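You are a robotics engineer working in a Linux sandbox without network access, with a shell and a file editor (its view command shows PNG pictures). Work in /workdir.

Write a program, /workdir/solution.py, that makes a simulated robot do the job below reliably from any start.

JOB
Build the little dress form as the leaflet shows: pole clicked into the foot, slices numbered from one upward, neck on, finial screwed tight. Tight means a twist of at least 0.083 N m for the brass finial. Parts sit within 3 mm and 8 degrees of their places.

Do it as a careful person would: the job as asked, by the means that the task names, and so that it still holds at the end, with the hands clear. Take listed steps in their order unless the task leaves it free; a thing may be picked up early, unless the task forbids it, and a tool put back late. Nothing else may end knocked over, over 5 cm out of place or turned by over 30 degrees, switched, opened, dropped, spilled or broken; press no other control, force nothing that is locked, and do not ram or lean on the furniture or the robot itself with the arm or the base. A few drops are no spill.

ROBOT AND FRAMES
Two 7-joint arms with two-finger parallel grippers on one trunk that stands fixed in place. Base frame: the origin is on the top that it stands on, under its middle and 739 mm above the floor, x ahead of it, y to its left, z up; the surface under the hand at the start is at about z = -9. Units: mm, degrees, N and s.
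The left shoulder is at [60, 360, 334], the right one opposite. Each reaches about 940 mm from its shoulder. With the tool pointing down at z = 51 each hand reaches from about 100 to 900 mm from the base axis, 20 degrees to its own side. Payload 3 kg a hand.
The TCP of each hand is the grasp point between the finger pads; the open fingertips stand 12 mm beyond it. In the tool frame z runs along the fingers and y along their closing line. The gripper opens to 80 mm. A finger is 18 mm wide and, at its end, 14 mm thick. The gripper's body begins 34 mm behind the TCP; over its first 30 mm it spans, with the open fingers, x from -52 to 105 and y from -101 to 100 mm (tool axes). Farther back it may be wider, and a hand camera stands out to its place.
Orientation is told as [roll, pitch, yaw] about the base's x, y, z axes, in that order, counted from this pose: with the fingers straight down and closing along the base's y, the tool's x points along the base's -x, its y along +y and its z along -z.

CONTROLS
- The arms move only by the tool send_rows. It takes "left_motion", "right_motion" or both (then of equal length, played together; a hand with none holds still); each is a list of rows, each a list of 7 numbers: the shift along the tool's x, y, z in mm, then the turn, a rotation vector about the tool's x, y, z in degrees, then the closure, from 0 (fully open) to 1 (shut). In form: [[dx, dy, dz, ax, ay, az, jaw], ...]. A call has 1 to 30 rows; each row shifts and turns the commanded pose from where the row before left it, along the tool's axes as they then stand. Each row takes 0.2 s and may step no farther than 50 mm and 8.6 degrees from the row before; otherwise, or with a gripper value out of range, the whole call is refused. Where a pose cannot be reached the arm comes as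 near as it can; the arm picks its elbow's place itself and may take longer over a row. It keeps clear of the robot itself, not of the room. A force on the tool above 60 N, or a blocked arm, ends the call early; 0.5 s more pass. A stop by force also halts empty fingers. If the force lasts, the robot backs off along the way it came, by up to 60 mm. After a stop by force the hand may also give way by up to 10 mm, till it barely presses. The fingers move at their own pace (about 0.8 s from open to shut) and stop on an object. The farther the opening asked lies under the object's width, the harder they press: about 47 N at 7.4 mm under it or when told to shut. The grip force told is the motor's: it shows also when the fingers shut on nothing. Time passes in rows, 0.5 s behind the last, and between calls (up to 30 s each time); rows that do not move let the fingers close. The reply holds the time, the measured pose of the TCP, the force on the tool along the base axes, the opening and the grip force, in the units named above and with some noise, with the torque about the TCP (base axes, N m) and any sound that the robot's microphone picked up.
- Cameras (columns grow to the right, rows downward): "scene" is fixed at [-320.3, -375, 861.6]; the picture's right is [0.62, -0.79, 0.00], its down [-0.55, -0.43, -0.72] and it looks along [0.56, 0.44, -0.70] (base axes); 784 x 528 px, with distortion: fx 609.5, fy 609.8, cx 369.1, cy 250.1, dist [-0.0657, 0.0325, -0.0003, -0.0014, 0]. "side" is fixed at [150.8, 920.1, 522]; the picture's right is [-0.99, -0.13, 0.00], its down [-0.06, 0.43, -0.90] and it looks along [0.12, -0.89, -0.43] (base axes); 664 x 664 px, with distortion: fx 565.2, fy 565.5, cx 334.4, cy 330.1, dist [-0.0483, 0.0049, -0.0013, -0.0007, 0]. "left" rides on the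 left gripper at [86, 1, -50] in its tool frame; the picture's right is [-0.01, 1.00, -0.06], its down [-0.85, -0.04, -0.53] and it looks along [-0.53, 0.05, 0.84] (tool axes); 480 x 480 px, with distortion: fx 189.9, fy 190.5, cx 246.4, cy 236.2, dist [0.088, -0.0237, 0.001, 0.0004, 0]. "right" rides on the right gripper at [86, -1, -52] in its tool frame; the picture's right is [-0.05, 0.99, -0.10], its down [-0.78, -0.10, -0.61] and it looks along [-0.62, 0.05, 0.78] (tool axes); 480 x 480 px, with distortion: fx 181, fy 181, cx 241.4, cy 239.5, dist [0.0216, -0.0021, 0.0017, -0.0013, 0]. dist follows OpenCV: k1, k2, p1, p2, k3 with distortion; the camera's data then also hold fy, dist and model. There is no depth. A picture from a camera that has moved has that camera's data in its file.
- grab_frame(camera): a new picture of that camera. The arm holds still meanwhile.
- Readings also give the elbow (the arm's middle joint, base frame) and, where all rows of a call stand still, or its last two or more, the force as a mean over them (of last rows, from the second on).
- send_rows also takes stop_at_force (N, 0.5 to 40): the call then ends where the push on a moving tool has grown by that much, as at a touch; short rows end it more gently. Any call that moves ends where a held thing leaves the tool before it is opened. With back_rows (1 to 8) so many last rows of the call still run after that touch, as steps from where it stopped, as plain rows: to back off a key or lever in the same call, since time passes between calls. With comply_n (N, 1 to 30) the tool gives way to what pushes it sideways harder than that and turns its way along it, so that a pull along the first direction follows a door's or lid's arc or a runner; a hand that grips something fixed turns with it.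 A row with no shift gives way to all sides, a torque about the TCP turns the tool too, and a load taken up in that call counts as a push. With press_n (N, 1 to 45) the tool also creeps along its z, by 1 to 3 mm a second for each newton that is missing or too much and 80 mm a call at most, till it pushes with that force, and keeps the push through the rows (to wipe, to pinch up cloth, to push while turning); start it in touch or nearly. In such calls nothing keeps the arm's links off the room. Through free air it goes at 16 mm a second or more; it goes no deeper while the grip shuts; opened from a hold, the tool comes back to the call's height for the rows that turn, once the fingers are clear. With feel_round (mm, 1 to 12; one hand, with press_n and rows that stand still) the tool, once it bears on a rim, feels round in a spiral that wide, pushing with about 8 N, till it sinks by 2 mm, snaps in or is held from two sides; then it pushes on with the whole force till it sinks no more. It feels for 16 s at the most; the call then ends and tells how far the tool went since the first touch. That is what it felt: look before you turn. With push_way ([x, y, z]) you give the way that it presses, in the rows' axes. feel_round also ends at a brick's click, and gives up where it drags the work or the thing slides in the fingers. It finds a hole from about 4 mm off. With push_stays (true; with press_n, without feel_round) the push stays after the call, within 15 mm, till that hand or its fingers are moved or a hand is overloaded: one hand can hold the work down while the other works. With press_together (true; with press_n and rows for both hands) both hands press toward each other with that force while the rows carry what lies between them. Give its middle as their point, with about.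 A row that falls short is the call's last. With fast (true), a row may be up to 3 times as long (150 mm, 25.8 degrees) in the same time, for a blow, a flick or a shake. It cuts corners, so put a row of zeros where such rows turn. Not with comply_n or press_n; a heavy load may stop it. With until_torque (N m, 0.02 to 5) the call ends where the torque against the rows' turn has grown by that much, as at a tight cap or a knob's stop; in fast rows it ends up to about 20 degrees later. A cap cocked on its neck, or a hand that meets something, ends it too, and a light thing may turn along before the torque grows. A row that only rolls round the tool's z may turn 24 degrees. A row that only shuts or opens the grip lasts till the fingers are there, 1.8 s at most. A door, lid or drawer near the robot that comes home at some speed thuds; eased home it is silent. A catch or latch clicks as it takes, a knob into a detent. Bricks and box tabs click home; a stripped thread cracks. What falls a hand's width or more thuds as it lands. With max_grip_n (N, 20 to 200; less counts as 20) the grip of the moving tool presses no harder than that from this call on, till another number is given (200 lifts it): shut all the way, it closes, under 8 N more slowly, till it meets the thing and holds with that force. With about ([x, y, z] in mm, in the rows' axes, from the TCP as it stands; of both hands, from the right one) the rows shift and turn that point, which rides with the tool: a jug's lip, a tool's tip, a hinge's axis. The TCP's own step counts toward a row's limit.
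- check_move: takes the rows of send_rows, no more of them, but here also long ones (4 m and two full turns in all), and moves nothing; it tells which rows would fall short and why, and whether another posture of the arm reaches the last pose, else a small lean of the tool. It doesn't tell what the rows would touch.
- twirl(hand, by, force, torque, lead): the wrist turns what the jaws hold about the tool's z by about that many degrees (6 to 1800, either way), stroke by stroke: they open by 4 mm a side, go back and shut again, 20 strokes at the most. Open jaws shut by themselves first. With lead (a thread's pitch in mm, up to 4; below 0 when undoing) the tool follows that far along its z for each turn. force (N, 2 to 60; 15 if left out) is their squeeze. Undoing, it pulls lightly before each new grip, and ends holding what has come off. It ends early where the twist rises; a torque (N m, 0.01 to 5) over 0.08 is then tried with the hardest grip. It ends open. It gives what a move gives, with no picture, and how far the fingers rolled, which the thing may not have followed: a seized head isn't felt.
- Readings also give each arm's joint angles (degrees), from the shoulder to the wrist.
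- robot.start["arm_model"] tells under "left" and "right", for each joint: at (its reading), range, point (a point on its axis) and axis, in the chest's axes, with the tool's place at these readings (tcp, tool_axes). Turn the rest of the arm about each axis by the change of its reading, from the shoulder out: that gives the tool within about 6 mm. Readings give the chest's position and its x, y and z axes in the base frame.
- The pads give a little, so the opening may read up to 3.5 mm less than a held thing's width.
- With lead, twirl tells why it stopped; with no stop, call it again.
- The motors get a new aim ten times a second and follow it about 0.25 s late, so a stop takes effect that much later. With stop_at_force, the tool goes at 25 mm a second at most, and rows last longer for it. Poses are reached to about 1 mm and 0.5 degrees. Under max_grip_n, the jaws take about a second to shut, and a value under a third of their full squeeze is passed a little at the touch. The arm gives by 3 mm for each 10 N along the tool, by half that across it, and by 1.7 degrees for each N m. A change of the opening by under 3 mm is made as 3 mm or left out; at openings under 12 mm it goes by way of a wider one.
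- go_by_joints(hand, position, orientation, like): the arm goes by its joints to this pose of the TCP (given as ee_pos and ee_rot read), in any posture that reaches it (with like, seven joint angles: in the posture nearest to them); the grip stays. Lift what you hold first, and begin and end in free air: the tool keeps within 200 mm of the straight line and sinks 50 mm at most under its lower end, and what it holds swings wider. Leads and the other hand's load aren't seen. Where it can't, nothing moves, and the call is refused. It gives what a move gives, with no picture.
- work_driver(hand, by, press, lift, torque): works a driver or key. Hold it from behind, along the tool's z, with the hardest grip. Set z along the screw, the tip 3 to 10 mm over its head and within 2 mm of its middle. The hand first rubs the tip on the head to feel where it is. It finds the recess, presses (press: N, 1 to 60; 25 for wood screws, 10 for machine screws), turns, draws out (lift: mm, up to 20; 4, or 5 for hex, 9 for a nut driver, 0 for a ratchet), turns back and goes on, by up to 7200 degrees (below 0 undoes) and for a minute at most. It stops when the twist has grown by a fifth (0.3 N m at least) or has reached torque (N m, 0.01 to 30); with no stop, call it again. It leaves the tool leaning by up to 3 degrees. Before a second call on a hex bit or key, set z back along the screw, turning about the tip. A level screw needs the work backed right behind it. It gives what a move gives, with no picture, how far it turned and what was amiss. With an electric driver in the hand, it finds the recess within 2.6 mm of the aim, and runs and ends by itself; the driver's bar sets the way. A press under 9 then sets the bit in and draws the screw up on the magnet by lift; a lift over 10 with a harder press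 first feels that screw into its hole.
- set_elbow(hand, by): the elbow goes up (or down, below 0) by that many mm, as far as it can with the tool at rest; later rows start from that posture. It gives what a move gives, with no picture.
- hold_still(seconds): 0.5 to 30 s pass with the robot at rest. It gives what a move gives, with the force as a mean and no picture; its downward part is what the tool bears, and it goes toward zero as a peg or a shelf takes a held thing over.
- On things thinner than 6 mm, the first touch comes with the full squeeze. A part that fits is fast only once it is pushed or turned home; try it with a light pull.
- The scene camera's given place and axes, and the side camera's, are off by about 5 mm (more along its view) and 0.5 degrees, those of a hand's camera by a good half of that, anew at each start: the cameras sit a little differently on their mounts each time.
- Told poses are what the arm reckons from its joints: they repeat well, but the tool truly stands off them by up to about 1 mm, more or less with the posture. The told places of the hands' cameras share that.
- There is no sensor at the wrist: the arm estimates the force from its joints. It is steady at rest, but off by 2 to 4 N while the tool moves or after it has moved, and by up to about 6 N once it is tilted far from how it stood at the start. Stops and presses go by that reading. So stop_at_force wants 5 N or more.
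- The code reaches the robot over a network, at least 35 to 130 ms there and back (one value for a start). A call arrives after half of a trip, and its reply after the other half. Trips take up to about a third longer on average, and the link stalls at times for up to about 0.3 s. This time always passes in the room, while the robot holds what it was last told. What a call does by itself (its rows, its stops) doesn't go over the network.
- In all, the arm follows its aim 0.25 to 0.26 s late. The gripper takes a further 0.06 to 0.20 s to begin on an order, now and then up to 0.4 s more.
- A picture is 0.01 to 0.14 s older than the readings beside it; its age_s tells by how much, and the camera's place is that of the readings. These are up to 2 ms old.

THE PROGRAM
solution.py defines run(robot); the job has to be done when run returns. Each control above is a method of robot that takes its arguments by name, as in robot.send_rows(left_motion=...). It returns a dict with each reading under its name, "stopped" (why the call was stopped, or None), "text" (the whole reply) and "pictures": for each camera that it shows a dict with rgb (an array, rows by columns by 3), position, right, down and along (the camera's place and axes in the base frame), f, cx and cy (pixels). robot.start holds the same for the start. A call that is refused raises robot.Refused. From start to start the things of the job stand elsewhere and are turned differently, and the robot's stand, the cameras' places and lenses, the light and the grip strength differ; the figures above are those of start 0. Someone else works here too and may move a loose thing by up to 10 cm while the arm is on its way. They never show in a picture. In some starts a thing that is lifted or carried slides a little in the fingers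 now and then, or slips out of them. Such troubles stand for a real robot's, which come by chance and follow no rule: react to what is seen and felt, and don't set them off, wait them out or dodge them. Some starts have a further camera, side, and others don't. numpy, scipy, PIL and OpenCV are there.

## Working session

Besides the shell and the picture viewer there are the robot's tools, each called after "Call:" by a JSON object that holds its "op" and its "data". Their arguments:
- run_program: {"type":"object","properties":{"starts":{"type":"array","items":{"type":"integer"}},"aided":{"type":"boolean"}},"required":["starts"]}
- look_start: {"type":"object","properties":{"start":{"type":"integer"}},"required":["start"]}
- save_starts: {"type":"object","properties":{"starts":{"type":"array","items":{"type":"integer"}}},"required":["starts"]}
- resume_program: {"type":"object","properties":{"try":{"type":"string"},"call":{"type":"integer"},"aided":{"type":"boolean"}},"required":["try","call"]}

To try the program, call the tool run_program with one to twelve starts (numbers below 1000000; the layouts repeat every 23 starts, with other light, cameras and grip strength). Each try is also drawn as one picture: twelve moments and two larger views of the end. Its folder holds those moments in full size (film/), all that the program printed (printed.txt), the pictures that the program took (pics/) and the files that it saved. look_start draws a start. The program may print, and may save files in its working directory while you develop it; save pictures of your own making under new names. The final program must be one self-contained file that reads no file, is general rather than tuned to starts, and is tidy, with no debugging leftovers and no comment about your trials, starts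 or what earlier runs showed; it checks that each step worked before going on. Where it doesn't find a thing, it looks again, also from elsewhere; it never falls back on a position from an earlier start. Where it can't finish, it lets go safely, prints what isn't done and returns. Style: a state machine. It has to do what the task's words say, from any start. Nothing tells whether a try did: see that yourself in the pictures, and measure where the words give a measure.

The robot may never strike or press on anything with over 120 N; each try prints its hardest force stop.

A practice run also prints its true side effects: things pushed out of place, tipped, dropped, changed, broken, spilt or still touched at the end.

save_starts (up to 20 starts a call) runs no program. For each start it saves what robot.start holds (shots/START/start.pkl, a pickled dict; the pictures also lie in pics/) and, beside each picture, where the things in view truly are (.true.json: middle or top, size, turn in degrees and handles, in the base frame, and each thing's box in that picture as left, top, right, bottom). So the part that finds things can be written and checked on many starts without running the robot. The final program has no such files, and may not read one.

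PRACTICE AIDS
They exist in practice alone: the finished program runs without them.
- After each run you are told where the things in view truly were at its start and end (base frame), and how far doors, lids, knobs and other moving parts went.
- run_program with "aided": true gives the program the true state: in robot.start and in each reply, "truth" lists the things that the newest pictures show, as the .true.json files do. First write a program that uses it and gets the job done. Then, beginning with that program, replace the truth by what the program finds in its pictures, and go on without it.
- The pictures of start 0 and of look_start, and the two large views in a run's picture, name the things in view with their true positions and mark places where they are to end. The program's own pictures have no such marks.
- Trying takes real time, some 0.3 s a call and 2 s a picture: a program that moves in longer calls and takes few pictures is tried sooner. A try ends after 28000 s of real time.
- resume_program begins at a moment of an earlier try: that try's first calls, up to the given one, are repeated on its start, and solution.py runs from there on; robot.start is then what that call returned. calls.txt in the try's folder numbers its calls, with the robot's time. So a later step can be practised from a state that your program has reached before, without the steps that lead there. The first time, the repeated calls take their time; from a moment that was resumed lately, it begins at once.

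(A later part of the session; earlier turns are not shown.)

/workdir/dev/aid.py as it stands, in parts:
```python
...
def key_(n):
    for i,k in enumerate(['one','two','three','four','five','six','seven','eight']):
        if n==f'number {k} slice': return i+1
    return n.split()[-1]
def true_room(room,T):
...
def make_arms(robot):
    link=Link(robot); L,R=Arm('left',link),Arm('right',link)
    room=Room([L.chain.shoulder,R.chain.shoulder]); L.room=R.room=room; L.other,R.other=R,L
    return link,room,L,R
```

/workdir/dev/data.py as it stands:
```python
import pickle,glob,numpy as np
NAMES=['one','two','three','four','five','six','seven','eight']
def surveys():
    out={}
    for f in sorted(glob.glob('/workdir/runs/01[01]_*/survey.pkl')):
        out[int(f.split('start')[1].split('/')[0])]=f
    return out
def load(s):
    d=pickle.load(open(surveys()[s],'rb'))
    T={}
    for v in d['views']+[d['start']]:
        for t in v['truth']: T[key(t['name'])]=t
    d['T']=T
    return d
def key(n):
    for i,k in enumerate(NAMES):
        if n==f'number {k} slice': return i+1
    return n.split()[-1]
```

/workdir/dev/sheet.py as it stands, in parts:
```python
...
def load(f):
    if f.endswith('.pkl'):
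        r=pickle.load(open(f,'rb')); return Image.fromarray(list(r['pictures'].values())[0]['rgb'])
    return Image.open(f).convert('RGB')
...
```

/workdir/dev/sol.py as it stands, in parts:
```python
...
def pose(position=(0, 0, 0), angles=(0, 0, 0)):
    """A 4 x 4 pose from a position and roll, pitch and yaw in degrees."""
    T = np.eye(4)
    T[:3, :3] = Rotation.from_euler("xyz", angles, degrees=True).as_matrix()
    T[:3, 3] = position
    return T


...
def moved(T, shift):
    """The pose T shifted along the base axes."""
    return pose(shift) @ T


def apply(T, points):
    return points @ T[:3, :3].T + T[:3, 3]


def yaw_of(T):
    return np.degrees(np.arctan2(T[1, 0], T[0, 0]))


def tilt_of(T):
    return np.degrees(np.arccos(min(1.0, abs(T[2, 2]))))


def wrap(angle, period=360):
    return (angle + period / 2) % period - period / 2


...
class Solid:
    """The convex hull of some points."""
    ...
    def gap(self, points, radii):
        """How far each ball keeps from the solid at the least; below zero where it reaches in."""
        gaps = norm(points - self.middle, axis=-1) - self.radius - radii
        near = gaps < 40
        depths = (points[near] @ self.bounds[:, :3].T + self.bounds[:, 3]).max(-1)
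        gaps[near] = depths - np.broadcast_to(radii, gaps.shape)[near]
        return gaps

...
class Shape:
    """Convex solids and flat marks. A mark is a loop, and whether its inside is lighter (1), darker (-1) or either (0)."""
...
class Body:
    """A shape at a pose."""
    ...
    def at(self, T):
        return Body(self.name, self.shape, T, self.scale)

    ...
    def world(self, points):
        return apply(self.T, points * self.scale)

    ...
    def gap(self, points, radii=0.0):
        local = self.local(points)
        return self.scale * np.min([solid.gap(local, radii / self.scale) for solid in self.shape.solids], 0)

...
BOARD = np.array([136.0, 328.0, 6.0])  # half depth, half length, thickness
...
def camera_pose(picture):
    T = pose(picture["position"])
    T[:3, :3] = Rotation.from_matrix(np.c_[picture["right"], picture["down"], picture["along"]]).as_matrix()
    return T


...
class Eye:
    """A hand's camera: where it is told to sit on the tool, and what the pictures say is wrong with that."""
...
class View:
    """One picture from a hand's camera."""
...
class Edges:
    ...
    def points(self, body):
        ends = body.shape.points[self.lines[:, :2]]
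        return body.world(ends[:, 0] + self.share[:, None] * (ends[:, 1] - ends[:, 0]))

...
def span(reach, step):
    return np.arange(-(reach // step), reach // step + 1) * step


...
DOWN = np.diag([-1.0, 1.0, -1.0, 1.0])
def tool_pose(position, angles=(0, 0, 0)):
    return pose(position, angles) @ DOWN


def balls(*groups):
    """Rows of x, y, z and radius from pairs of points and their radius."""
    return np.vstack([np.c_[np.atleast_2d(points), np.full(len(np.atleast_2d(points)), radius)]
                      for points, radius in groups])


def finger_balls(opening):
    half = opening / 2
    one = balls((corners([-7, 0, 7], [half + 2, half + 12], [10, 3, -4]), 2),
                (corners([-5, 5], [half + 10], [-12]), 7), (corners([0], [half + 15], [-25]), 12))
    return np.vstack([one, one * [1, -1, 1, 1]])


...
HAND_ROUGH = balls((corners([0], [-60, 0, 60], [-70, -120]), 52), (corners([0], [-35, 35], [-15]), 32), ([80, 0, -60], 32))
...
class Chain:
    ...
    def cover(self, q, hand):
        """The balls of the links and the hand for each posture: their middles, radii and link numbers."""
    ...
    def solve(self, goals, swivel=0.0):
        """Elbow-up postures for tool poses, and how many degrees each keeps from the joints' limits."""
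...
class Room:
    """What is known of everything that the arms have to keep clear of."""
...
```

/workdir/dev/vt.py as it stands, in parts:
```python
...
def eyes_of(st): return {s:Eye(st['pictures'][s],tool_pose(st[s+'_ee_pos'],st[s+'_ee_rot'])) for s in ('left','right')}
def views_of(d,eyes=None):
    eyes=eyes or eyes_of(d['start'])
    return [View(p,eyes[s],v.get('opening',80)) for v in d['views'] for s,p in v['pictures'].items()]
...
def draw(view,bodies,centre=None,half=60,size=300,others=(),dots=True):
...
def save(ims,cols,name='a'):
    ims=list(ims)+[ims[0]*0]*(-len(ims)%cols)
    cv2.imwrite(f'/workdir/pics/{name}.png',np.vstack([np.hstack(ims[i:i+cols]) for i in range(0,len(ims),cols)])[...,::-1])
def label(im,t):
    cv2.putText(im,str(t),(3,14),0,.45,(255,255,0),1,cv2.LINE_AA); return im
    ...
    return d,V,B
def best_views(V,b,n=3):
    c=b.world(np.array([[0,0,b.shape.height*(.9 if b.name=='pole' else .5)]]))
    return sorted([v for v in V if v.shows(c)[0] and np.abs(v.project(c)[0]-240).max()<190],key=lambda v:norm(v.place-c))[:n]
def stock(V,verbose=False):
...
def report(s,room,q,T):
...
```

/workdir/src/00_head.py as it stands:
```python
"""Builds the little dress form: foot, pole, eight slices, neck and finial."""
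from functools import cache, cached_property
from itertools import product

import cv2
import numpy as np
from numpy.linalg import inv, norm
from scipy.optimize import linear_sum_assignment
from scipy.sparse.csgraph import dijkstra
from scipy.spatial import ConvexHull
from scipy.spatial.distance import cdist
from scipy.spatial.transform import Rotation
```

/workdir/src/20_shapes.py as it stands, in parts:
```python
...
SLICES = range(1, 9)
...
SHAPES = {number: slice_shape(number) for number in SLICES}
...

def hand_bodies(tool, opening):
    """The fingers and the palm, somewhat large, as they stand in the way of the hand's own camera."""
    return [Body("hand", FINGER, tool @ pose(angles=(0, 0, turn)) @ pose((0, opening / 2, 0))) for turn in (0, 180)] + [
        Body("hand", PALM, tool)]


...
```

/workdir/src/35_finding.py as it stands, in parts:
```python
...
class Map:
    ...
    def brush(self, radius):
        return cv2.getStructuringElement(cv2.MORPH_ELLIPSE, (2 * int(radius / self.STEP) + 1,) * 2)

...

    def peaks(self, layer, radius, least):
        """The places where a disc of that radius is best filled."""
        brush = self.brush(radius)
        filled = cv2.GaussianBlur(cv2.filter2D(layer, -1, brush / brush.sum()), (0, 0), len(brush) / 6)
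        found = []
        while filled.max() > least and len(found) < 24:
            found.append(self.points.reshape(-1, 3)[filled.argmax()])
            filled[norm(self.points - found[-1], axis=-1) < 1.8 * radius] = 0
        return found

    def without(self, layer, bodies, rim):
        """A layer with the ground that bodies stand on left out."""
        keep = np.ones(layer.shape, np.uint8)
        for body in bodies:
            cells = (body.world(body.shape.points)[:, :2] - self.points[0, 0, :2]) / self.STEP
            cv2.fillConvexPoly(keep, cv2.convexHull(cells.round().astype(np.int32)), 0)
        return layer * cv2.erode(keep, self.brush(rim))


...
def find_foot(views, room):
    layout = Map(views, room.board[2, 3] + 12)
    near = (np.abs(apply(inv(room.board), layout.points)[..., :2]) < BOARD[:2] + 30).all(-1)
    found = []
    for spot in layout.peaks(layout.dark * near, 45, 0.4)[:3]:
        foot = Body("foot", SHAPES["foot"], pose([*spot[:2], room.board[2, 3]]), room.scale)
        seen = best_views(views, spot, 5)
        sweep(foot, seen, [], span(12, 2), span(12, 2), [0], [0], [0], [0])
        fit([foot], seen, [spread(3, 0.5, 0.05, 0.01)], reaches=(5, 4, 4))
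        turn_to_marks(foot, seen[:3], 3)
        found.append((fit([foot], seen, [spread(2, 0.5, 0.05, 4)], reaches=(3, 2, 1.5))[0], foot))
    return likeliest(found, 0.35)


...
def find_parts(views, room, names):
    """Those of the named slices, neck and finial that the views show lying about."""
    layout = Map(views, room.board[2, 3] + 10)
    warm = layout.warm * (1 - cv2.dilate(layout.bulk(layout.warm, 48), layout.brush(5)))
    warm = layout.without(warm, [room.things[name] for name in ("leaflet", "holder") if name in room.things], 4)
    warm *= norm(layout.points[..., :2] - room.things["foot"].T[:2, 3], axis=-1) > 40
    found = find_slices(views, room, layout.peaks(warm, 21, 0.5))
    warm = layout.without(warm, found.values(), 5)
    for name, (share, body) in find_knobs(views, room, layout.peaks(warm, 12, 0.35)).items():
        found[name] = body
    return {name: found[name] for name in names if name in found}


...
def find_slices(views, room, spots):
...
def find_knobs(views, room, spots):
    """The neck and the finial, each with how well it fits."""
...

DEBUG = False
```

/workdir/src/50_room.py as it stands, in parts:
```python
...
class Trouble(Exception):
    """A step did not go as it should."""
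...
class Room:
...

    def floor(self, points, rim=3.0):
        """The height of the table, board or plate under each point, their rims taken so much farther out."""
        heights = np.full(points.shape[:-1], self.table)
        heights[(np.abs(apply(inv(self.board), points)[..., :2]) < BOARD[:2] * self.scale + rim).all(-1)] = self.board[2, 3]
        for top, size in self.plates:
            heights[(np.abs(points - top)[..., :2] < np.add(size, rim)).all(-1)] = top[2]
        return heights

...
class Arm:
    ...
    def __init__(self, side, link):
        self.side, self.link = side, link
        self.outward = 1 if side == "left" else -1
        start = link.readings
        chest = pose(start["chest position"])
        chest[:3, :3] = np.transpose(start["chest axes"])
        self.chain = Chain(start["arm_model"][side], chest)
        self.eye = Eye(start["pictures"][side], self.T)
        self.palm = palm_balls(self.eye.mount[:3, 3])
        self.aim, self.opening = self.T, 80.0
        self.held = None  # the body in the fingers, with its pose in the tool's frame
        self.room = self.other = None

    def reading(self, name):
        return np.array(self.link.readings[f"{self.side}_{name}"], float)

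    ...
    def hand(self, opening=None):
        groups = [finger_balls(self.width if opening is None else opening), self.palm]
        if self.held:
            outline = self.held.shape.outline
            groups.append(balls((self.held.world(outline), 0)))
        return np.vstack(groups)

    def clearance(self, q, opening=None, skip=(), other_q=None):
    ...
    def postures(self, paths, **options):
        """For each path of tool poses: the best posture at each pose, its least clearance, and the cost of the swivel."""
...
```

View /workdir/pics/a.png

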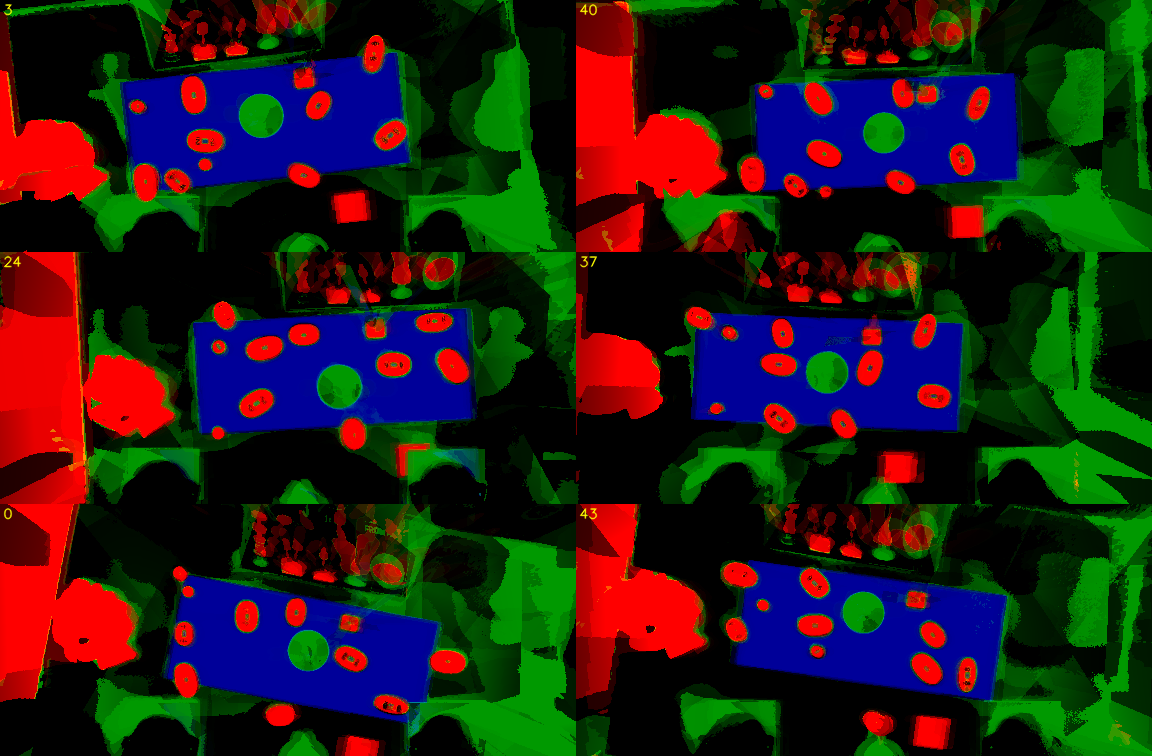

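```bash
cd /workdir && df -h . | tail -1 && python3 - <<'E'
import re
p='src/35_finding.py'; s=open(p).read()
a=s.index('    def peaks('); b=s.index('    def without(')
s=s[:a]+'''    def peaks(self, layer, inner, outer, least):
        """The middles of the patches that fill a disc of the inner radius and end before the outer one."""
        away = norm(np.stack(np.meshgrid(*[span(outer + 10, self.STEP)] * 2)), axis=0)
        core, ring = away < inner, (away > outer) & (away < outer + 10)
        score = cv2.filter2D(layer, -1, core / core.sum() - ring / ring.sum())
        score = cv2.GaussianBlur(score, (0, 0), inner / self.STEP / 3)
        tops = (score > least) & (score == cv2.dilate(score, self.brush(1.5 * inner)))
        return self.points[tops][np.argsort(-score[tops])]

'''+s[b:]
a=s.index('    near = (np.abs(apply(inv(room.board), layout.points)'); b=s.index('        foot = Body("foot"')
s=s[:a]+'''    found = []
    for spot in room.near_board(layout.peaks(layout.dark, 42, 58, 0.25), 40)[:3]:
'''+s[b:]
a=s.index('    warm = layout.warm * (1 - cv2.dilate'); b=s.index('    return {name: found[name] for name in names')
s=s[:a]+'''    warm = layout.without(layout.warm, [room.things[name] for name in ("leaflet", "holder", "foot")], 4)
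    found = find_slices(views, room, room.near_board(layout.peaks(warm, 22, 45, 0.45), 190)[:16])
    warm = layout.without(warm, found.values(), 5)
    for name, (share, body) in find_knobs(views, room, room.near_board(layout.peaks(warm, 11, 20, 0.3), 190)).items():
        found[name] = body
'''+s[b:]
open(p,'w').write(s)
p='src/50_room.py'; s=open(p).read()
s=s.replace('''    def floor(self, points, rim=3.0):''','''    def over_board(self, points, rim):
        return (np.abs(apply(inv(self.board), points)[..., :2]) < BOARD[:2] * self.scale + rim).all(-1)

    def near_board(self, points, rim):
        return points[self.over_board(points, rim)]

    def floor(self, points, rim=3.0):''')
s=s.replace('''heights[(np.abs(apply(inv(self.board), points)[..., :2]) < BOARD[:2] * self.scale + rim).all(-1)] =''','heights[self.over_board(points, rim)] =')
open(p,'w').write(s)
p='dev/vt.py'; s=open(p).read()
s=s.replace('def best_views(V,b,n=3)','def near_views(V,b,n=3)')
open(p,'w').write(s)
E
./py <<'E'
for s in surveys():
    d=load(s); V=views_of(d); t=time.time(); room,q=stock(V); report(s,room,q,d['T']); print('   t %.0f'%(time.time()-t))
E
```

```text
/dev/vda        252G  1.8G   80G   3% /
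0 dz 4.3 q [0.89 0.94 0.92 0.92 0.89 0.91 0.94 0.83 0.85 0.8  0.79 0.76] ['1 [ 0.6 -0.4  4.3] yaw 0.2 tilt 4/4', '2 [ 0.7 -0.   4.2] yaw -0.3 tilt 0/0', '3 [0.4 0.2 4.4] yaw -0.0 tilt 0/0', '4 [0.1 0.2 4.2] yaw 0.3 tilt 0/0', '5 [0.  0.1 4.4] yaw 0.0 tilt 0/0', '6 [0.5 0.1 4. ] yaw -0.3 tilt 0/0', '7 [-0.   0.4  3.7] yaw 0.4 tilt 0/0', '8 [ 0.8 -0.6  3.9] yaw 0.1 tilt 0/0', 'neck [ 0.4 -0.2  5.2] yaw -1.1 tilt 14/14', 'finial [-0.3  0.4  5.2] yaw 0.0 tilt 0/0', 'foot [0.4 0.  4.9] yaw -0.2 tilt 0/0', 'pole [ 0.8 -0.2  5.2] yaw -0.0 tilt 0/0']
   t 11
3 dz 1.5 q [0.95 0.93 0.92 0.92 0.95 0.93 0.92 0.74 0.96 0.8  0.78 0.76] ['3 [ 1.3 -0.8  1.5] yaw 0.4 tilt 0/0', '8 [1.9 0.3 2.9] yaw 0.8 tilt 0/0']
   t 11
6 dz -1.3 q [0.92 0.87 0.92 0.76 0.91 0.89 0.94 0.8  0.93 0.82 0.81 0.74] ['8 [ 0.3  1.5 -1. ] yaw -0.0 tilt 0/0']
   t 11
24 dz -5.4 q [0.89 0.9  0.91 0.87 0.93 0.9  0.91 0.75 0.97 0.78 0.78 0.75] ['1 [-0.1 -0.3 -5.5] yaw 0.5 tilt 0/0', '2 [-0.9  0.2 -5.2] yaw -0.1 tilt 0/0', '3 [-1.1  0.3 -5.1] yaw -0.2 tilt 6/6', '4 [-0.5 -0.2 -6. ] yaw -0.6 tilt 8/8', '5 [-0.9 -0.5 -5.2] yaw -0.3 tilt 0/0', '6 [-0.4  0.1 -5.6] yaw 0.3 tilt 0/0', '7 [-0.5 -0.1 -5.2] yaw -0.1 tilt 0/0', '8 [-0.3 -0.  -5.3] yaw -0.1 tilt 0/0', 'neck [-0.9  0.2 -5.4] yaw -0.1 tilt 0/0', 'finial [-0.4  0.3 -5.4] yaw 0.0 tilt 0/0', 'foot [-0.1  0.1 -5.4] yaw -0.3 tilt 0/0', 'pole [-0.3 -0.4 -5.7] yaw 0.4 tilt 0/0']
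   t 11
25 dz 1.6 q [0.94 0.85 0.92 0.75 0.88 0.91 0.93 0.73 0.84 0.66 0.76 0.79] ['8 [-0.4 -0.7  3. ] yaw 0.6 tilt 5/5', 'finial [-0.5  0.4  3. ] yaw 0.0 tilt 3/0']
   t 10
27 dz -1.4 q [0.91 0.92 0.94 0.83 0.88 0.94 0.95 0.82 0.97 0.9  0.76 0.77] []
   t 10
28 dz -0.0 q [0.91 0.93 0.92 0.91 0.91 0.92 0.91 0.76 0.92 0.81 0.79 0.78] []
   t 10
31 dz 1.2 q [0.87 0.87 0.86 0.82 0.87 0.88 0.93 0.73 0.96 0.85 0.73 0.73] []
   t 10
32 dz 1.0 q [0.93 0.91 0.91 0.89 0.92 0.9  0.9  0.55 0.99 0.83 0.74 0.76] ['8 [ 1.5  0.2 -0. ] yaw 3.2 tilt 5/6']
   t 10
35 dz 0.0 q [0.96 0.93 0.93 0.88 0.94 0.9  0.92 0.78 0.97 0.85 0.78 0.79] []
   t 10
36 dz -0.2 q [0.89 0.89 0.92 0.88 0.88 0.84 0.94 0.75 0.97 0.8  0.76 0.76] []
   t 9
37 dz -0.4 q [0.89 0.91 0.91 0.82 0.91 0.9  0.93 0.73 0.96 0.84 0.66 0.71] ['leaflet [ 1.1 -6.   0. ] yaw 0.3 tilt 0/0']
   t 9
40 dz -0.3 q [0.89 0.82 0.88 0.82 0.88 0.88 0.84 0.74 0.94 0.8  0.77 0.74] []
   t 12
41 dz -3.5 q [0.96 0.88 0.9  0.73 0.9  0.93 0.93 0.8  0.81 0.7  0.79 0.8 ] ['1 [ 0.   0.3 -3.5] yaw -0.4 tilt 0/0', '2 [ 0.2  0.4 -3.6] yaw -0.0 tilt 0/0', '3 [-0.2 -0.1 -3.3] yaw -0.4 tilt 0/0', '4 [ 1.1  0.8 -3.4] yaw -0.6 tilt 0/0', '5 [-0.2 -0.1 -3.3] yaw 0.1 tilt 0/0', '6 [ 0.1  0.4 -3.5] yaw 0.1 tilt 0/0', '7 [-0.2 -0.7 -3.5] yaw -0.1 tilt 0/0', '8 [-0.3 -0.  -3. ] yaw -0.1 tilt 0/0', 'neck [ 0.7  0.1 -3.7] yaw 0.1 tilt 0/0', 'finial [ 0.5  0.9 -3.9] yaw -0.0 tilt 0/0', 'foot [ 0.4 -0.  -3.6] yaw -0.2 tilt 0/0', 'pole [-0.  -0.4 -3.1] yaw 0.3 tilt 0/0']
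   t 10
43 dz 0.6 q [0.92 0.79 0.89 0.8  0.9  0.87 0.87 0.87 0.97 0.78 0.78 0.69] ['4 [-0.1 -1.4  0.6] yaw 0.2 tilt 12/11']
   t 10
```

```bash
cd /workdir && ls runs/007_start0 runs/008_start0 runs/005_start0 | head -60; python3 - <<'E'
import pickle,glob
for f in sorted(glob.glob('runs/00[78]_start0/*.pkl'))[-40:]:
    r=pickle.load(open(f,'rb'))
    if len(r['truth'])>6:
        last=f,r
f,r=last;print(f)
for t in r['truth']: print(t['name'],t['centre'],t['size'],t['yaw'],t['tilt'],t['foot_top_z'])
E
tail -30 runs/007_start0/printed.txt | cut -c1-220
```

```text
runs/005_start0:
calls.txt
film.png
p0.pkl
p1.pkl
p2.pkl
p3.pkl
p4.pkl
p5.pkl
printed.txt
solution.py

runs/007_start0:
calls.txt
f0.pkl
f1.pkl
f2.pkl
f3.pkl
f4.pkl
f5.pkl
film.png
printed.txt
solution.py

runs/008_start0:
calls.txt
film.png
printed.txt
solution.py
runs/007_start0/f5.pkl
iron foot [291.0, -11.0, 24.0] [103.0, 103.0, 54.0] -98.0 0 [-3.0, 51.0]
number one slice [263.0, -361.0, 2.0] [86.0, 54.0, 15.0] 82.0 4 [-9.0, 13.0]
number two slice [292.0, -11.0, 59.0] [86.0, 54.0, 15.0] -98.0 0 [51.0, 66.0]
number three slice [125.0, 56.0, -1.0] [79.0, 51.0, 15.0] 97.0 0 [-9.0, 6.0]
number four slice [334.0, 298.0, 5.0] [64.0, 43.0, 15.0] -1.0 0 [-3.0, 12.0]
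number five slice [387.0, 18.0, 5.0] [69.0, 49.0, 15.0] -6.0 0 [-3.0, 12.0]
number six slice [291.0, -10.0, 74.0] [79.0, 54.0, 15.0] -99.0 0 [66.0, 81.0]
number seven slice [219.0, 294.0, 5.0] [84.0, 54.0, 15.0] -166.0 0 [-3.0, 12.0]
number eight slice [154.0, -220.0, 5.0] [86.0, 47.0, 15.0] 77.0 0 [-3.0, 12.0]
wooden neck [486.0, 310.0, 3.0] [29.0, 29.0, 17.0] -7.0 14 [-9.0, 15.0]
flat pole [291.0, -11.0, 114.0] [17.0, 11.0, 167.0] 81.0 0 [31.0, 198.0]
brass finial [291.0, -11.0, 203.0] [27.0, 25.0, 28.0] 69.0 0 [189.0, 217.0]
blue work board [292.0, 2.0, 6.0] [656.0, 272.0, 29.0] -101.0 0 [-9.0, 20.0]
leaflet [557.0, -68.0, 124.0] [420.0, 193.0, 265.0] -102.0 0 [-9.0, 257.0]
go right [ 330. -420.  400.] -> [329.1, -419.1, 402.0] [-0.2, 0.1, -0.2] F [0.2, 0.2, 0.1] w 79.4 t 88.4 None []
go left [440. 288. 200.] -> [439.7, 287.8, 200.0] [0.1, -0.2, 25.0] F [0.4, 1.1, -0.1] w 47.9 t 90.0 None []
go left [440. 288.  50.] -> [440.1, 288.1, 49.6] [0.1, -0.1, 24.7] F [-0.6, 0.1, 1.5] w 47.9 t 91.3 None []
go left [440.  288.5  10.5] -> [440.0, 289.5, 10.1] [0.0, -0.1, 24.8] F [-0.1, 0.1, 1.6] w 47.9 t 92.6 None []
raw {'max_grip_n': 30} -> [439.8, 289.5, 10.1] [0.0, -0.1, 24.8] F [-0.1, 0.4, 1.6] T [-0.12, 0.0, 0.0] w 25.2 26.8 t 94.3 None ['hardest press of base, trunk or arm so far: 55 N', 'stops so far: 1']
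go left [440. 288. 240.] -> [439.7, 288.6, 239.5] [0.0, -0.1, 24.8] F [1.4, 0.8, -1.8] w 25.2 t 96.1 None []
[{'name': 'brass finial', 'centre': [439.0, 289.0, 241.0], 'size': [27.0, 25.0, 28.0], 'yaw': -15.0, 'tilt': 0, 'foot_top_z': [226.0, 255.0]}]
go left [292. -12. 240.] -> [291.6, -12.0, 239.6] [-0.1, 0.1, -40.2] F [0.1, 1.1, -1.8] w 25.2 t 98.7 None []
go left [292. -12. 218.] -> [292.1, -11.9, 217.6] [-0.1, 0.1, -40.1] F [-0.4, 0.3, -0.8] w 25.2 t 99.5 None []
[{'name': 'brass finial', 'centre': [292.0, -12.0, 219.0], 'size': [27.0, 25.0, 28.0], 'yaw': -80.0, 'tilt': 0, 'foot_top_z': [204.0, 233.0]}] [{'name': 'flat pole', 'centre': [292.0, -12.0, 114.0], 'size': [17.0, 11.0, 
raw {'stop_at_force': 5} -> [292.2, -12.0, 208.6] [-0.1, 0.2, -40.1] F [0.8, -0.1, 0.4] T [-0.09, 0.2, -0.03] w 25.2 26.9 t 101.8 stopped in row 8 (left hand): the force on the tool changed by as much as was asked; the c
[{'name': 'brass finial', 'centre': [292.0, -11.0, 209.0], 'size': [27.0, 25.0, 28.0], 'yaw': -80.0, 'tilt': 0, 'foot_top_z': [195.0, 223.0]}]
[291.9, -11.4, 207.2] [-0.3, 0.1, 139.9] [0.1, -0.6, -0.4] [0.04, 0.05, -0.05] 39.5 124.5 None ['hardest press of base, trunk or arm so far: 55 N', 'stops so far: 1', 'fingers rolled: 360.0', 'strokes: 3']
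[{'name': 'brass finial', 'centre': [292.0, -11.0, 208.0], 'size': [27.0, 25.0, 28.0], 'yaw': -80.0, 'tilt': 0, 'foot_top_z': [194.0, 222.0]}] [{'name': 'iron foot', 'centre': [292.0, -11.0, 24.0], 'size': [103.0, 103.0,
[292.0, -11.4, 205.6] [-0.1, 0.2, 139.6] [0.0, -0.1, -0.1] [-0.07, 0.05, 0.03] 39.5 156.9 None ['hardest press of base, trunk or arm so far: 55 N', 'stops so far: 1', 'fingers rolled: 360.0', 'strokes: 3']
[{'name': 'brass finial', 'centre': [292.0, -11.0, 207.0], 'size': [27.0, 25.0, 28.0], 'yaw': -80.0, 'tilt': 0, 'foot_top_z': [193.0, 222.0]}] [{'name': 'iron foot', 'centre': [292.0, -11.0, 24.0], 'size': [103.0, 103.0,
[291.7, -11.4, 202.5] [0.7, 0.4, 119.5] [0.1, -0.5, 0.2] [-0.02, 0.17, -0.02] 39.5 228.5 None ['hardest press of base, trunk or arm so far: 55 N', 'stops so far: 1', 'fingers rolled: 920.0', 'strokes: 6']
[{'name': 'brass finial', 'centre': [292.0, -11.0, 205.0], 'size': [27.0, 25.0, 28.0], 'yaw': 80.0, 'tilt': 0, 'foot_top_z': [191.0, 219.0]}] [{'name': 'iron foot', 'centre': [292.0, -11.0, 24.0], 'size': [103.0, 103.0, 
[291.8, -12.0, 200.9] [-0.2, -0.1, -74.6] [2.0, 0.8, -0.1] [-0.16, 0.26, -0.02] 40.2 299.2 the twist at the wrist rose to the torque asked for ['hardest press of base, trunk or arm so far: 55 N', 'stops so far: 1', 'fing
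[{'name': 'brass finial', 'centre': [291.0, -11.0, 203.0], 'size': [27.0, 25.0, 28.0], 'yaw': 69.0, 'tilt': 0, 'foot_top_z': [189.0, 217.0]}] [{'name': 'iron foot', 'centre': [291.0, -11.0, 24.0], 'size': [103.0, 103.0, 
```

```bash
cd /workdir && python3 - <<'E'
p='src/20_shapes.py'; s=open(p).read()
s=s.replace('''

def hand_bodies(tool, opening):''','''
ORDER = ("pole", *SLICES, "neck", "finial")
SOCKET, SHOULDER, TIP = 54.2, 191.5, 201.0  # heights in the finished form
SEATS = {"pole": 33.8, **{name: SOCKET + 14.9 * k for k, name in enumerate(ORDER[1:-1])}, "finial": SHOULDER}


@cache
def form_shape(count):
    """The foot with so many parts in their places."""
    levels = [("foot", 0)] + [(name, SEATS[name]) for name in ORDER[:count]]
    top, height = levels[-1]
    return Shape([Solid(solid.points + [0, 0, z]) for name, z in levels for solid in SHAPES[name].solids],
                 [(loop + [0, 0, height], shade) for loop, shade in SHAPES[top].marks[bool(count):]])


def hand_bodies(tool, opening):''')
open(p,'w').write(s)
p='src/50_room.py'; s=open(p).read()
s=s.replace('''        groups = [finger_balls(self.width if opening is None else opening), self.palm]
        if self.held:
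            outline = self.held.shape.outline
            groups.append(balls((self.held.world(outline), 0)))
        return np.vstack(groups)
''','''        """Balls that cover the hand as it is, with its load, or else bare at a given opening."""
        groups = [finger_balls(self.width if opening is None else opening), self.palm]
        if self.held and opening is None:
            groups.append(balls((self.held.world(self.held.shape.outline), 0)))
        return np.vstack(groups)
''')
s=s.replace('''        self.room = self.other = None
''','''        self.room = self.other = None
        self.park = tool_pose((480, 350 * self.outward, 450))
        self.park_q = self.chain.solve([self.park])[0][0]
''')
open(p,'w').write(s)
E
cat > src/55_grips.py <<'E'
# ---------------------------------------------------------------- choosing grips

PAD = pose((0, 0, -6))  # the TCP, seen from the middle of the part of the pads that is used


@cache
def grips(name):
    """Ways to hold a part: the pads' poses in its frame, its width between them, and how awkward each way is."""
    if name in SLICES:
        ways = [((shift, 0, 7.5), side + skew, abs(skew) / 2.5 + abs(shift) / 3)
                for side, skew, shift in product((0, 180), span(40, 10), (0, -12, 12))]
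    elif name == "pole":
        ways = [((0, 0, 136), turn, turn % 180 / 15) for turn in range(0, 360, 90)]
    else:
        ways = [((0, 0, 7.5), turn, 0) for turn in range(0, 360, 15)]
    poses, widths, costs = [], [], []
    for (point, turn, cost), pitch in product(ways, range(0, 360, 9)):
        poses.append(tool_pose(point, (0, 0, turn)) @ pose(angles=(0, pitch, 0)))
        widths.append(2 * np.abs((SHAPES[name].outline - point) @ poses[-1][:3, 1]).max())
        costs.append(cost + abs(wrap(pitch)) / 6)
    return np.array(poses), np.array(widths), np.array(costs)


def finger_dip(room, tools, opening):
    """How far the fingers at each tool pose would come below a hair's breadth over the floor."""
    fingers = np.vstack([finger_balls(opening), finger_balls(opening - 14)])
    middles = fingers[:, :3] @ tools[:, :3, :3].transpose(0, 2, 1) + tools[:, None, :3, 3]
    return (room.floor(middles) + 1.3 + fingers[:, 3] - middles[..., 2]).max(1).clip(min=0)


def way_out(tool):
    """The tool's poses from a grip up to free air."""
    lifted = moved(tool, (0, 0, 32))
    return [tool, lifted, lifted @ pose((0, 0, -30))]


class Grip(NamedTuple):
    arm: Arm
    pads: np.ndarray  # in the part's frame
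    opening: float
    q: np.ndarray  # the posture in free air over the part

    def tool(self, body):
        tool = body.T @ self.pads @ PAD
        return moved(tool, (0, 0, finger_dip(self.arm.room, tool[None], self.opening)[0]))


def mount_ways(arm, form, held):
    """For each way round that a held part fits the form: the tool's poses to look from, at the entry, and at depth."""
    entry = SOCKET if held.name == "pole" else TIP
    depth = 3 if held.name == "finial" else min(40 - tilt_of(held.T) / 4, (entry - SEATS[held.name] - 1) * form.scale)
    aside = held.shape.outline[:, 0].max() + 24
    ways = []
    for turn in range(0, 360, 30 if held.name == "finial" else 180):
        tool = form.T @ pose((0, 0, entry * form.scale), (0, 0, turn)) @ inv(held.T)
        back = tool[:3, :3] @ arm.eye.mount[:3, 3] * [-1, -1, 0]
        ways.append([moved(tool, aside * back / norm(back) + [0, 0, 14]), tool, moved(tool, (0, 0, -depth))])
    return ways


def strain(gaps, costs):
    """What it costs to take ways with these clearances."""
    return np.where(gaps > 3, costs + np.maximum(8 - gaps, 0) / 2, np.inf)


def mount_costs(arm, form, loads, opening):
    """How awkward it is to put a part on the form, for each way that the hand may hold it."""
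    ways = np.array([mount_ways(arm, form, held) for held in loads])
    _, gaps, costs = arm.postures(ways.reshape(-1, 3, 4, 4), opening=opening, other_q=arm.other.park_q)
    costs = strain(gaps, costs).reshape(len(loads), -1).min(1)
    return np.where([can_mount(held) for held in loads], costs, np.inf)


def can_mount(held):
    """The finial has to be turned, so it must lie along the tool."""
    return held.T[2, 2] < -np.cos(np.radians(4 if held.name == "finial" else 75))


def choose_grip(arms, room, body, shunned=()):
    """The handiest grip on a part, if possible one with which it can go straight onto the form."""
    pads, widths, costs = grips(body.name)
    pads = pads.copy()
    pads[:, :3, 3] *= body.scale
    openings = np.minimum(np.ceil((widths * body.scale + 12) / 4) * 4, 80)
    tools = body.T @ pads @ PAD
    slants = np.degrees(np.arccos(-tools[:, 2, 2].clip(-1, 1)))
    costs = costs + slants / 12 + sum(8 * (np.abs(pads - grip.pads)[:, :3, :3].max((1, 2)) < 0.3) for grip in shunned)
    usable = (slants < 50) & (np.abs(tools[:, 2, 1]) < 0.4) & (openings > widths * body.scale + 6)
    batches = []
    for opening in np.unique(openings[usable]):
        which = np.flatnonzero(usable & (openings == opening))
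        dips = finger_dip(room, tools[which], opening)
        tools[which, 2, 3] += dips
        costs[which] += dips ** 2 / 3
        for arm in arms:
            hand = arm.hand(opening)
            middles = hand[:, :3] @ tools[which, :3, :3].transpose(0, 2, 1) + tools[which, None, :3, 3]
            clear = which[(dips < 6.5) & (room.gaps(middles, hand[:, 3]) > 3)]
            clear = clear[np.argsort(costs[clear])]
            extra = 1.5 * (np.abs(arm.q - arm.park_q).max() < 10) + (body.T[1, 3] * arm.outward < 0)
            batches += [(costs[clear[k]] + extra, extra, arm, opening, clear[k:k + 16]) for k in range(0, len(clear), 16)]
    best, least = None, np.inf
    for bound, extra, arm, opening, which in sorted(batches, key=lambda batch: batch[0]):
        if bound > least - 2:
            break
        q, gaps, swivels = arm.postures([way_out(tool) for tool in tools[which]], opening=opening, other_q=arm.other.park_q)
        totals = extra + costs[which] + strain(gaps, swivels)
        fair = totals < least
        if fair.any():
            loads = [body.at(inv(tool) @ body.T) for tool in tools[which[fair]]]
            totals[fair] += np.minimum(mount_costs(arm, room.things["form"], loads, opening), 20)
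            k = totals.argmin()
            if totals[k] < least:
                best, least = Grip(arm, pads[which[k]], opening, q[k, -1]), totals[k]
    if best is None:
        raise Trouble(f"no hand can get at {title(body.name)}")
    choose_grip.cost = least
    return best


def title(name):
    return f"slice {name}" if name in SLICES else f"the {name}"


E
sed -i 's/^from itertools import product/from itertools import product\nfrom typing import NamedTuple/; s/^from functools/from enum import Enum, auto\nfrom functools/' src/00_head.py
sed -i 's/^DEBUG = False$/DEBUG = False\n\n/' src/35_finding.py
cat >> dev/vt.py <<'E'
exec(open('/workdir/dev/aid.py').read())
class Fake:
    def __init__(s,st): s.start=st
def layout_room(s):
    import json,glob
    st=pickle.load(open(f'/workdir/shots/{s}/start.pkl','rb')); T={}
    for f in glob.glob(f'/workdir/shots/{s}/pics/*.true.json'):
        for t in json.load(open(f))['things']: T[key_(t['name'])]=t
    for k in surveys():
        if k%23==s: d=load(k); T=d['T']; st=d['start']
    link,room,L,R=make_arms(Fake(st)); true_room(room,T)
    for a in (L,R): link.readings[a.side+'_joint angles']=a.park_q
    return link,room,L,R,T
E
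./py <<'E'
for s in range(23):
    link,room,L,R,T=layout_room(s); f=room.things.pop('foot'); out=[]; t=time.time()
    for i,k in enumerate(ORDER):
        room.things['form']=Body('form',form_shape(i),f.T,f.scale)
        if k not in room.things: out.append(f'{k}?'); continue
        b=room.things[k]
        try:
            g=choose_grip((L,R),room,b); c=choose_grip.cost
            if c>9:
                out.append(f"{k}:{g.arm.side[0]} c{c:.0f} tilt{tilt_of(g.pads):.0f} skew{wrap(np.degrees(np.arctan2(-g.pads[0,1],g.pads[1,1])),180):.0f} sh{g.pads[0,3]:.0f} sw{g.q[2]:.0f}"+(' RELAY' if np.isinf(mount_costs(g.arm,room.things['form'],[b.at(inv(g.tool(b))@b.T)],g.opening)[0]) else ''))
        except Trouble as e: out.append(f'{k}:NONE {b.T[:2,3].round()} {yaw_of(b.T):.0f}')
        del room.things[k]
    print(s,'%.0fs'%(time.time()-t),out)
E
```

```text
0 7s ['3:l c23 tilt0 skew-20 sh0 sw0']
1 7s ['8:r c18 tilt9 skew-30 sh0 sw0']
2 6s []
3 7s ['2:r c16 tilt0 skew30 sh0 sw0', '4:r c15 tilt27 skew0 sh0 sw20', '7:r c16 tilt18 skew0 sh13 sw20']
4 7s []
5 6s ['4:l c9 tilt18 skew0 sh0 sw0']
6 7s ['4:l c15 tilt0 skew-30 sh0 sw0', 'finial:r c9 tilt0 skew30 sh0 sw40']
7 6s []
8 6s ['3:NONE [ 138. -161.] 48']
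9 6s ['5:l c14 tilt18 skew-10 sh0 sw0']
10 6s ['1:l c9 tilt0 skew0 sh0 sw40', '5:l c12 tilt27 skew0 sh0 sw0']
11 6s []
12 6s ['7:l c14 tilt9 skew0 sh0 sw60']
13 6s ['3:r c10 tilt9 skew0 sh-13 sw0', '5:r c12 tilt0 skew0 sh0 sw60']
14 8s ['finial:r c12 tilt0 skew75 sh0 sw60']
15 6s ['7:r c12 tilt27 skew0 sh0 sw0']
16 6s ['8:l c12 tilt18 skew0 sh0 sw0']
17 6s ['2:r c10 tilt0 skew0 sh0 sw40', '5:r c15 tilt0 skew10 sh-12 sw20']
18 6s ['3:NONE [104. -51.] -142', '6:l c16 tilt18 skew-20 sh0 sw0', '7:l c17 tilt9 skew-20 sh0 sw20']
19 6s ['3:l c13 tilt9 skew0 sh0 sw0']
20 6s ['3:NONE [105.   4.] 65']
21 6s []
22 6s []
```

```bash
cd /workdir && cat >> dev/vt.py <<'E'
def why(arm,q,opening):
    m,r,l=arm.chain.cover(q,arm.hand(opening)); mv=l>=2; out=[]
    for b in arm.room.stand+arm.room.around+list(arm.room.things.values()):
        g=b.gap(m[:,mv],(r+8*(l<6))[mv]); i=np.unravel_index(g.argmin(),g.shape); out.append((round(g.min()),b.name,int(l[mv][i[1]]),m[:,mv][i].round().tolist()))
    th,sz,tl=arm.other.chain.cover(arm.other.park_q[None],HAND_ROUGH)
    ap=cdist(m.reshape(-1,3),th[0]).reshape(len(q),len(r),-1)-r[:,None]-sz; i=np.unravel_index(ap.argmin(),ap.shape); out.append((round(ap.min()-10),'other',int(l[i[1]]),int(tl[i[2]])))
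    far,near=l>=5,l<=1; own=norm(m[:,far,None]-m[:,None,near],axis=-1)-r[far,None]-r[near]; out.append((round(own.min()-10),'own'))
    return sorted(out,key=lambda x:x[0])[:2]
E
./py <<'E'
for s in (8,18,20):
    link,room,L,R,T=layout_room(s); b=room.things[3]; print('==',s,b.T[:3,3])
    for a in (L,R):
        for turn in (0,180):
            for pitch in (-18,0,27):
                tool=b.T@tool_pose((0,0,9),(0,0,turn))@pose(angles=(0,pitch,0))@PAD
                q,sp=a.chain.solve(way_out(tool)); 
                if sp.min()>0: print(a.side,turn,pitch,'yaw %.0f'%yaw_of(tool@DOWN),sp.min().round(),why(a,q,64))
                else: print(a.side,turn,pitch,'limit',q[0].round())
d=load(43); V=views_of(d); room=Room([np.array([60,360,334.]),np.array([60,-360,334.])])
vs=best_views(V,np.array([0,0,60.]),3)
save([draw(v,[room.stand[0]],(20,0,70),110,500) for v in vs],3)
E
```

```text
== 8 [ 138. -161.   -2.]
left 0 -18 limit [  84.   35.    0.  119.  -21.   40. -210.]
left 0 0 limit [ 82.  32.   0. 129.  -0.  19. 129.]
left 0 27 yaw 48 40.0 [(0, 'board', 6, [174.0, -187.0, 0.0]), (4, 'table', 6, [174.0, -187.0, 0.0])]
left 180 -18 yaw -132 39.0 [(1, 'board', 6, [109.0, -128.0, 1.0]), (5, 'table', 6, [109.0, -128.0, 1.0])]
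left 180 0 yaw -132 42.0 [(3, 'board', 6, [101.0, -137.0, 3.0]), (7, 'table', 6, [101.0, -137.0, 3.0])]
left 180 27 yaw -132 59.0 [(-59, 'other', 5, 0), (0, 'board', 6, [102.0, -135.0, 0.0])]
right 0 -18 limit [ 81.  39.   0. 183.  11. -58.  25.]
right 0 0 limit [ 69.  18.   0. 182.   0. -19.  21.]
right 0 27 yaw 48 5.0 [(0, 'board', 6, [108.0, -128.0, 0.0]), (4, 'table', 6, [108.0, -128.0, 0.0])]
right 180 -18 limit [  73.   12.    0.  172.   32.   14. -187.]
right 180 0 limit [  69.   18.    0.  182.    0.  -19. -159.]
right 180 27 limit [  87.   52.    0.  180.   17.  -75. -149.]
== 18 [104. -51.  -4.]
left 0 -18 yaw -142 22.0 [(-26, 'stand', 6, [63.0, 17.0, 67.0]), (1, 'board', 6, [135.0, -82.0, -1.0])]
left 0 0 yaw -142 21.0 [(-39, 'stand', 6, [47.0, 5.0, 67.0]), (3, 'board', 6, [126.0, -90.0, 1.0])]
left 0 27 yaw -142 35.0 [(-54, 'stand', 4, [-15.0, -10.0, 275.0]), (0, 'board', 6, [128.0, -88.0, -2.0])]
left 180 -18 limit [  86.   25.    0.  142.  -34.   28. -205.]
left 180 0 limit [ 84.  24.   0. 150.   0.   6. 122.]
left 180 27 yaw 38 23.0 [(-18, 'stand', 6, [71.0, 23.0, 97.0]), (0, 'board', 6, [80.0, -14.0, -2.0])]
right 0 -18 yaw -142 14.0 [(-26, 'stand', 6, [63.0, 17.0, 67.0]), (1, 'board', 6, [81.0, -13.0, -1.0])]
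right 0 0 yaw -142 3.0 [(-39, 'stand', 6, [47.0, 5.0, 67.0]), (3, 'board', 6, [82.0, -12.0, 1.0])]
right 0 27 yaw -142 8.0 [(-37, 'stand', 6, [40.0, -1.0, 65.0]), (0, 'board', 6, [73.0, -19.0, -2.0])]
right 180 -18 limit [  77.   19.    0.  155. -125.   14. -197.]
right 180 0 yaw 38 3.0 [(-39, 'stand', 6, [47.0, 5.0, 67.0]), (3, 'board', 6, [126.0, -90.0, 1.0])]
right 180 27 yaw 38 19.0 [(-18, 'stand', 6, [71.0, 23.0, 65.0]), (0, 'board', 6, [135.0, -83.0, -2.0])]
== 20 [105.   4.  -5.]
left 0 -18 yaw 65 13.0 [(-38, 'stand', 6, [18.0, 4.0, 85.0]), (1, 'board', 6, [63.0, 18.0, -2.0])]
left 0 0 limit [  83.   21.    0.  159.    0.   -0. -212.]
left 0 27 yaw 65 16.0 [(-9, 'stand', 6, [77.0, 38.0, 64.0]), (0, 'board', 6, [67.0, 27.0, -3.0])]
left 180 -18 yaw -115 6.0 [(-16, 'stand', 6, [73.0, 29.0, 98.0]), (1, 'board', 6, [147.0, -10.0, -2.0])]
left 180 0 yaw -115 11.0 [(-32, 'stand', 6, [47.0, 20.0, 66.0]), (3, 'board', 6, [62.0, 16.0, -0.0])]
left 180 27 yaw -115 29.0 [(-45, 'stand', 6, [13.0, -7.0, 78.0]), (0, 'board', 6, [143.0, -19.0, -3.0])]
right 0 -18 yaw 65 4.0 [(-38, 'stand', 6, [36.0, -4.0, 85.0]), (1, 'board', 6, [143.0, -20.0, -2.0])]
right 0 0 yaw 65 13.0 [(-32, 'stand', 6, [47.0, 20.0, 66.0]), (3, 'board', 6, [148.0, -8.0, -0.0])]
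right 0 27 yaw 65 32.0 [(-9, 'stand', 6, [77.0, 38.0, 96.0]), (0, 'board', 6, [147.0, -11.0, -3.0])]
right 180 -18 yaw -115 25.0 [(-16, 'stand', 6, [73.0, 29.0, 66.0]), (1, 'board', 6, [67.0, 28.0, -2.0])]
right 180 0 yaw -115 13.0 [(-32, 'stand', 6, [47.0, 20.0, 66.0]), (3, 'board', 6, [148.0, -8.0, -0.0])]
right 180 27 limit [  93.   35.    0.  164.   18.  -45. -167.]
```

View /workdir/pics/a.png

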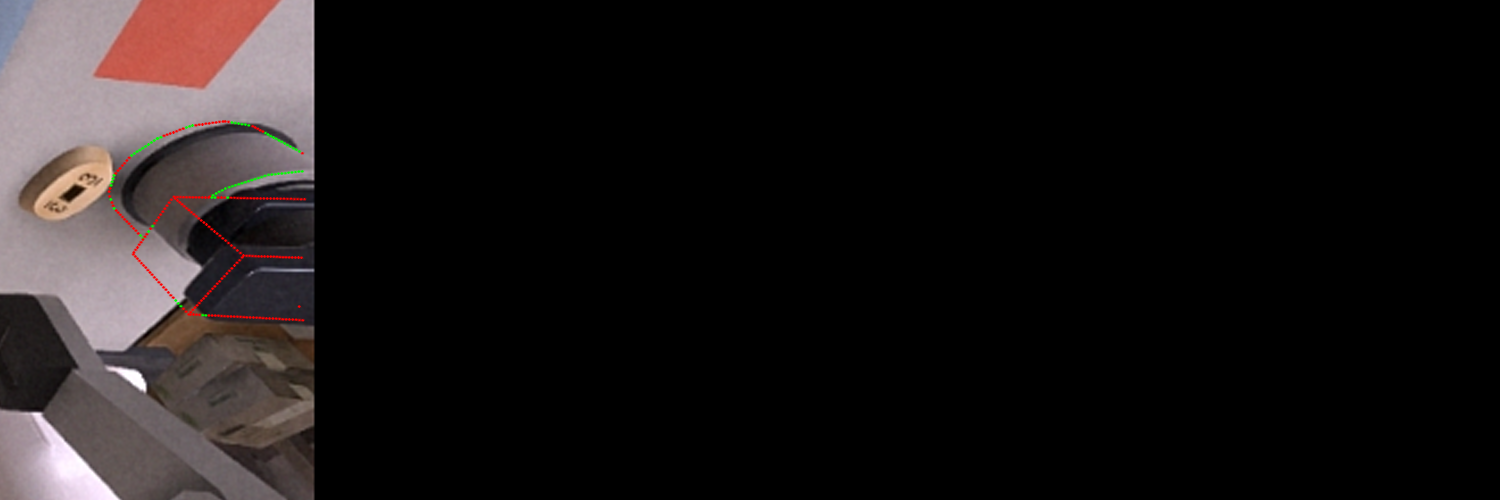

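```bash
cd /workdir && ./py <<'E'
room=Room([np.array([60,360,334.]),np.array([60,-360,334.])]); ims=[]
for s in (0,8,18,20,13,5):
    st=pickle.load(open(f'/workdir/shots/{s}/start.pkl','rb'))
    for c in ('scene','side'):
        if c in st['pictures']:
            p=st['pictures'][c]; v=View(p,Eye(p,pose((0,0,5000))),80) if 0 else None
            e=Eye(p,camera_pose(p)@inv(eyes_of(st)['left'].mount)); v=View(p,e,80); v.hand=[]
            ims.append(label(draw(v,[room.stand[0]],(10,0,60),80,400),(s,c)))
ims=ims[:8]
for s in (0,41,43,31):
    V=views_of(load(s))
    for v in (V[4],V[10]): ims.append(label(draw(v,[room.stand[0]],(30,0,50),60,400),s))
save(ims,4)
E
```

```text
(no output)
```

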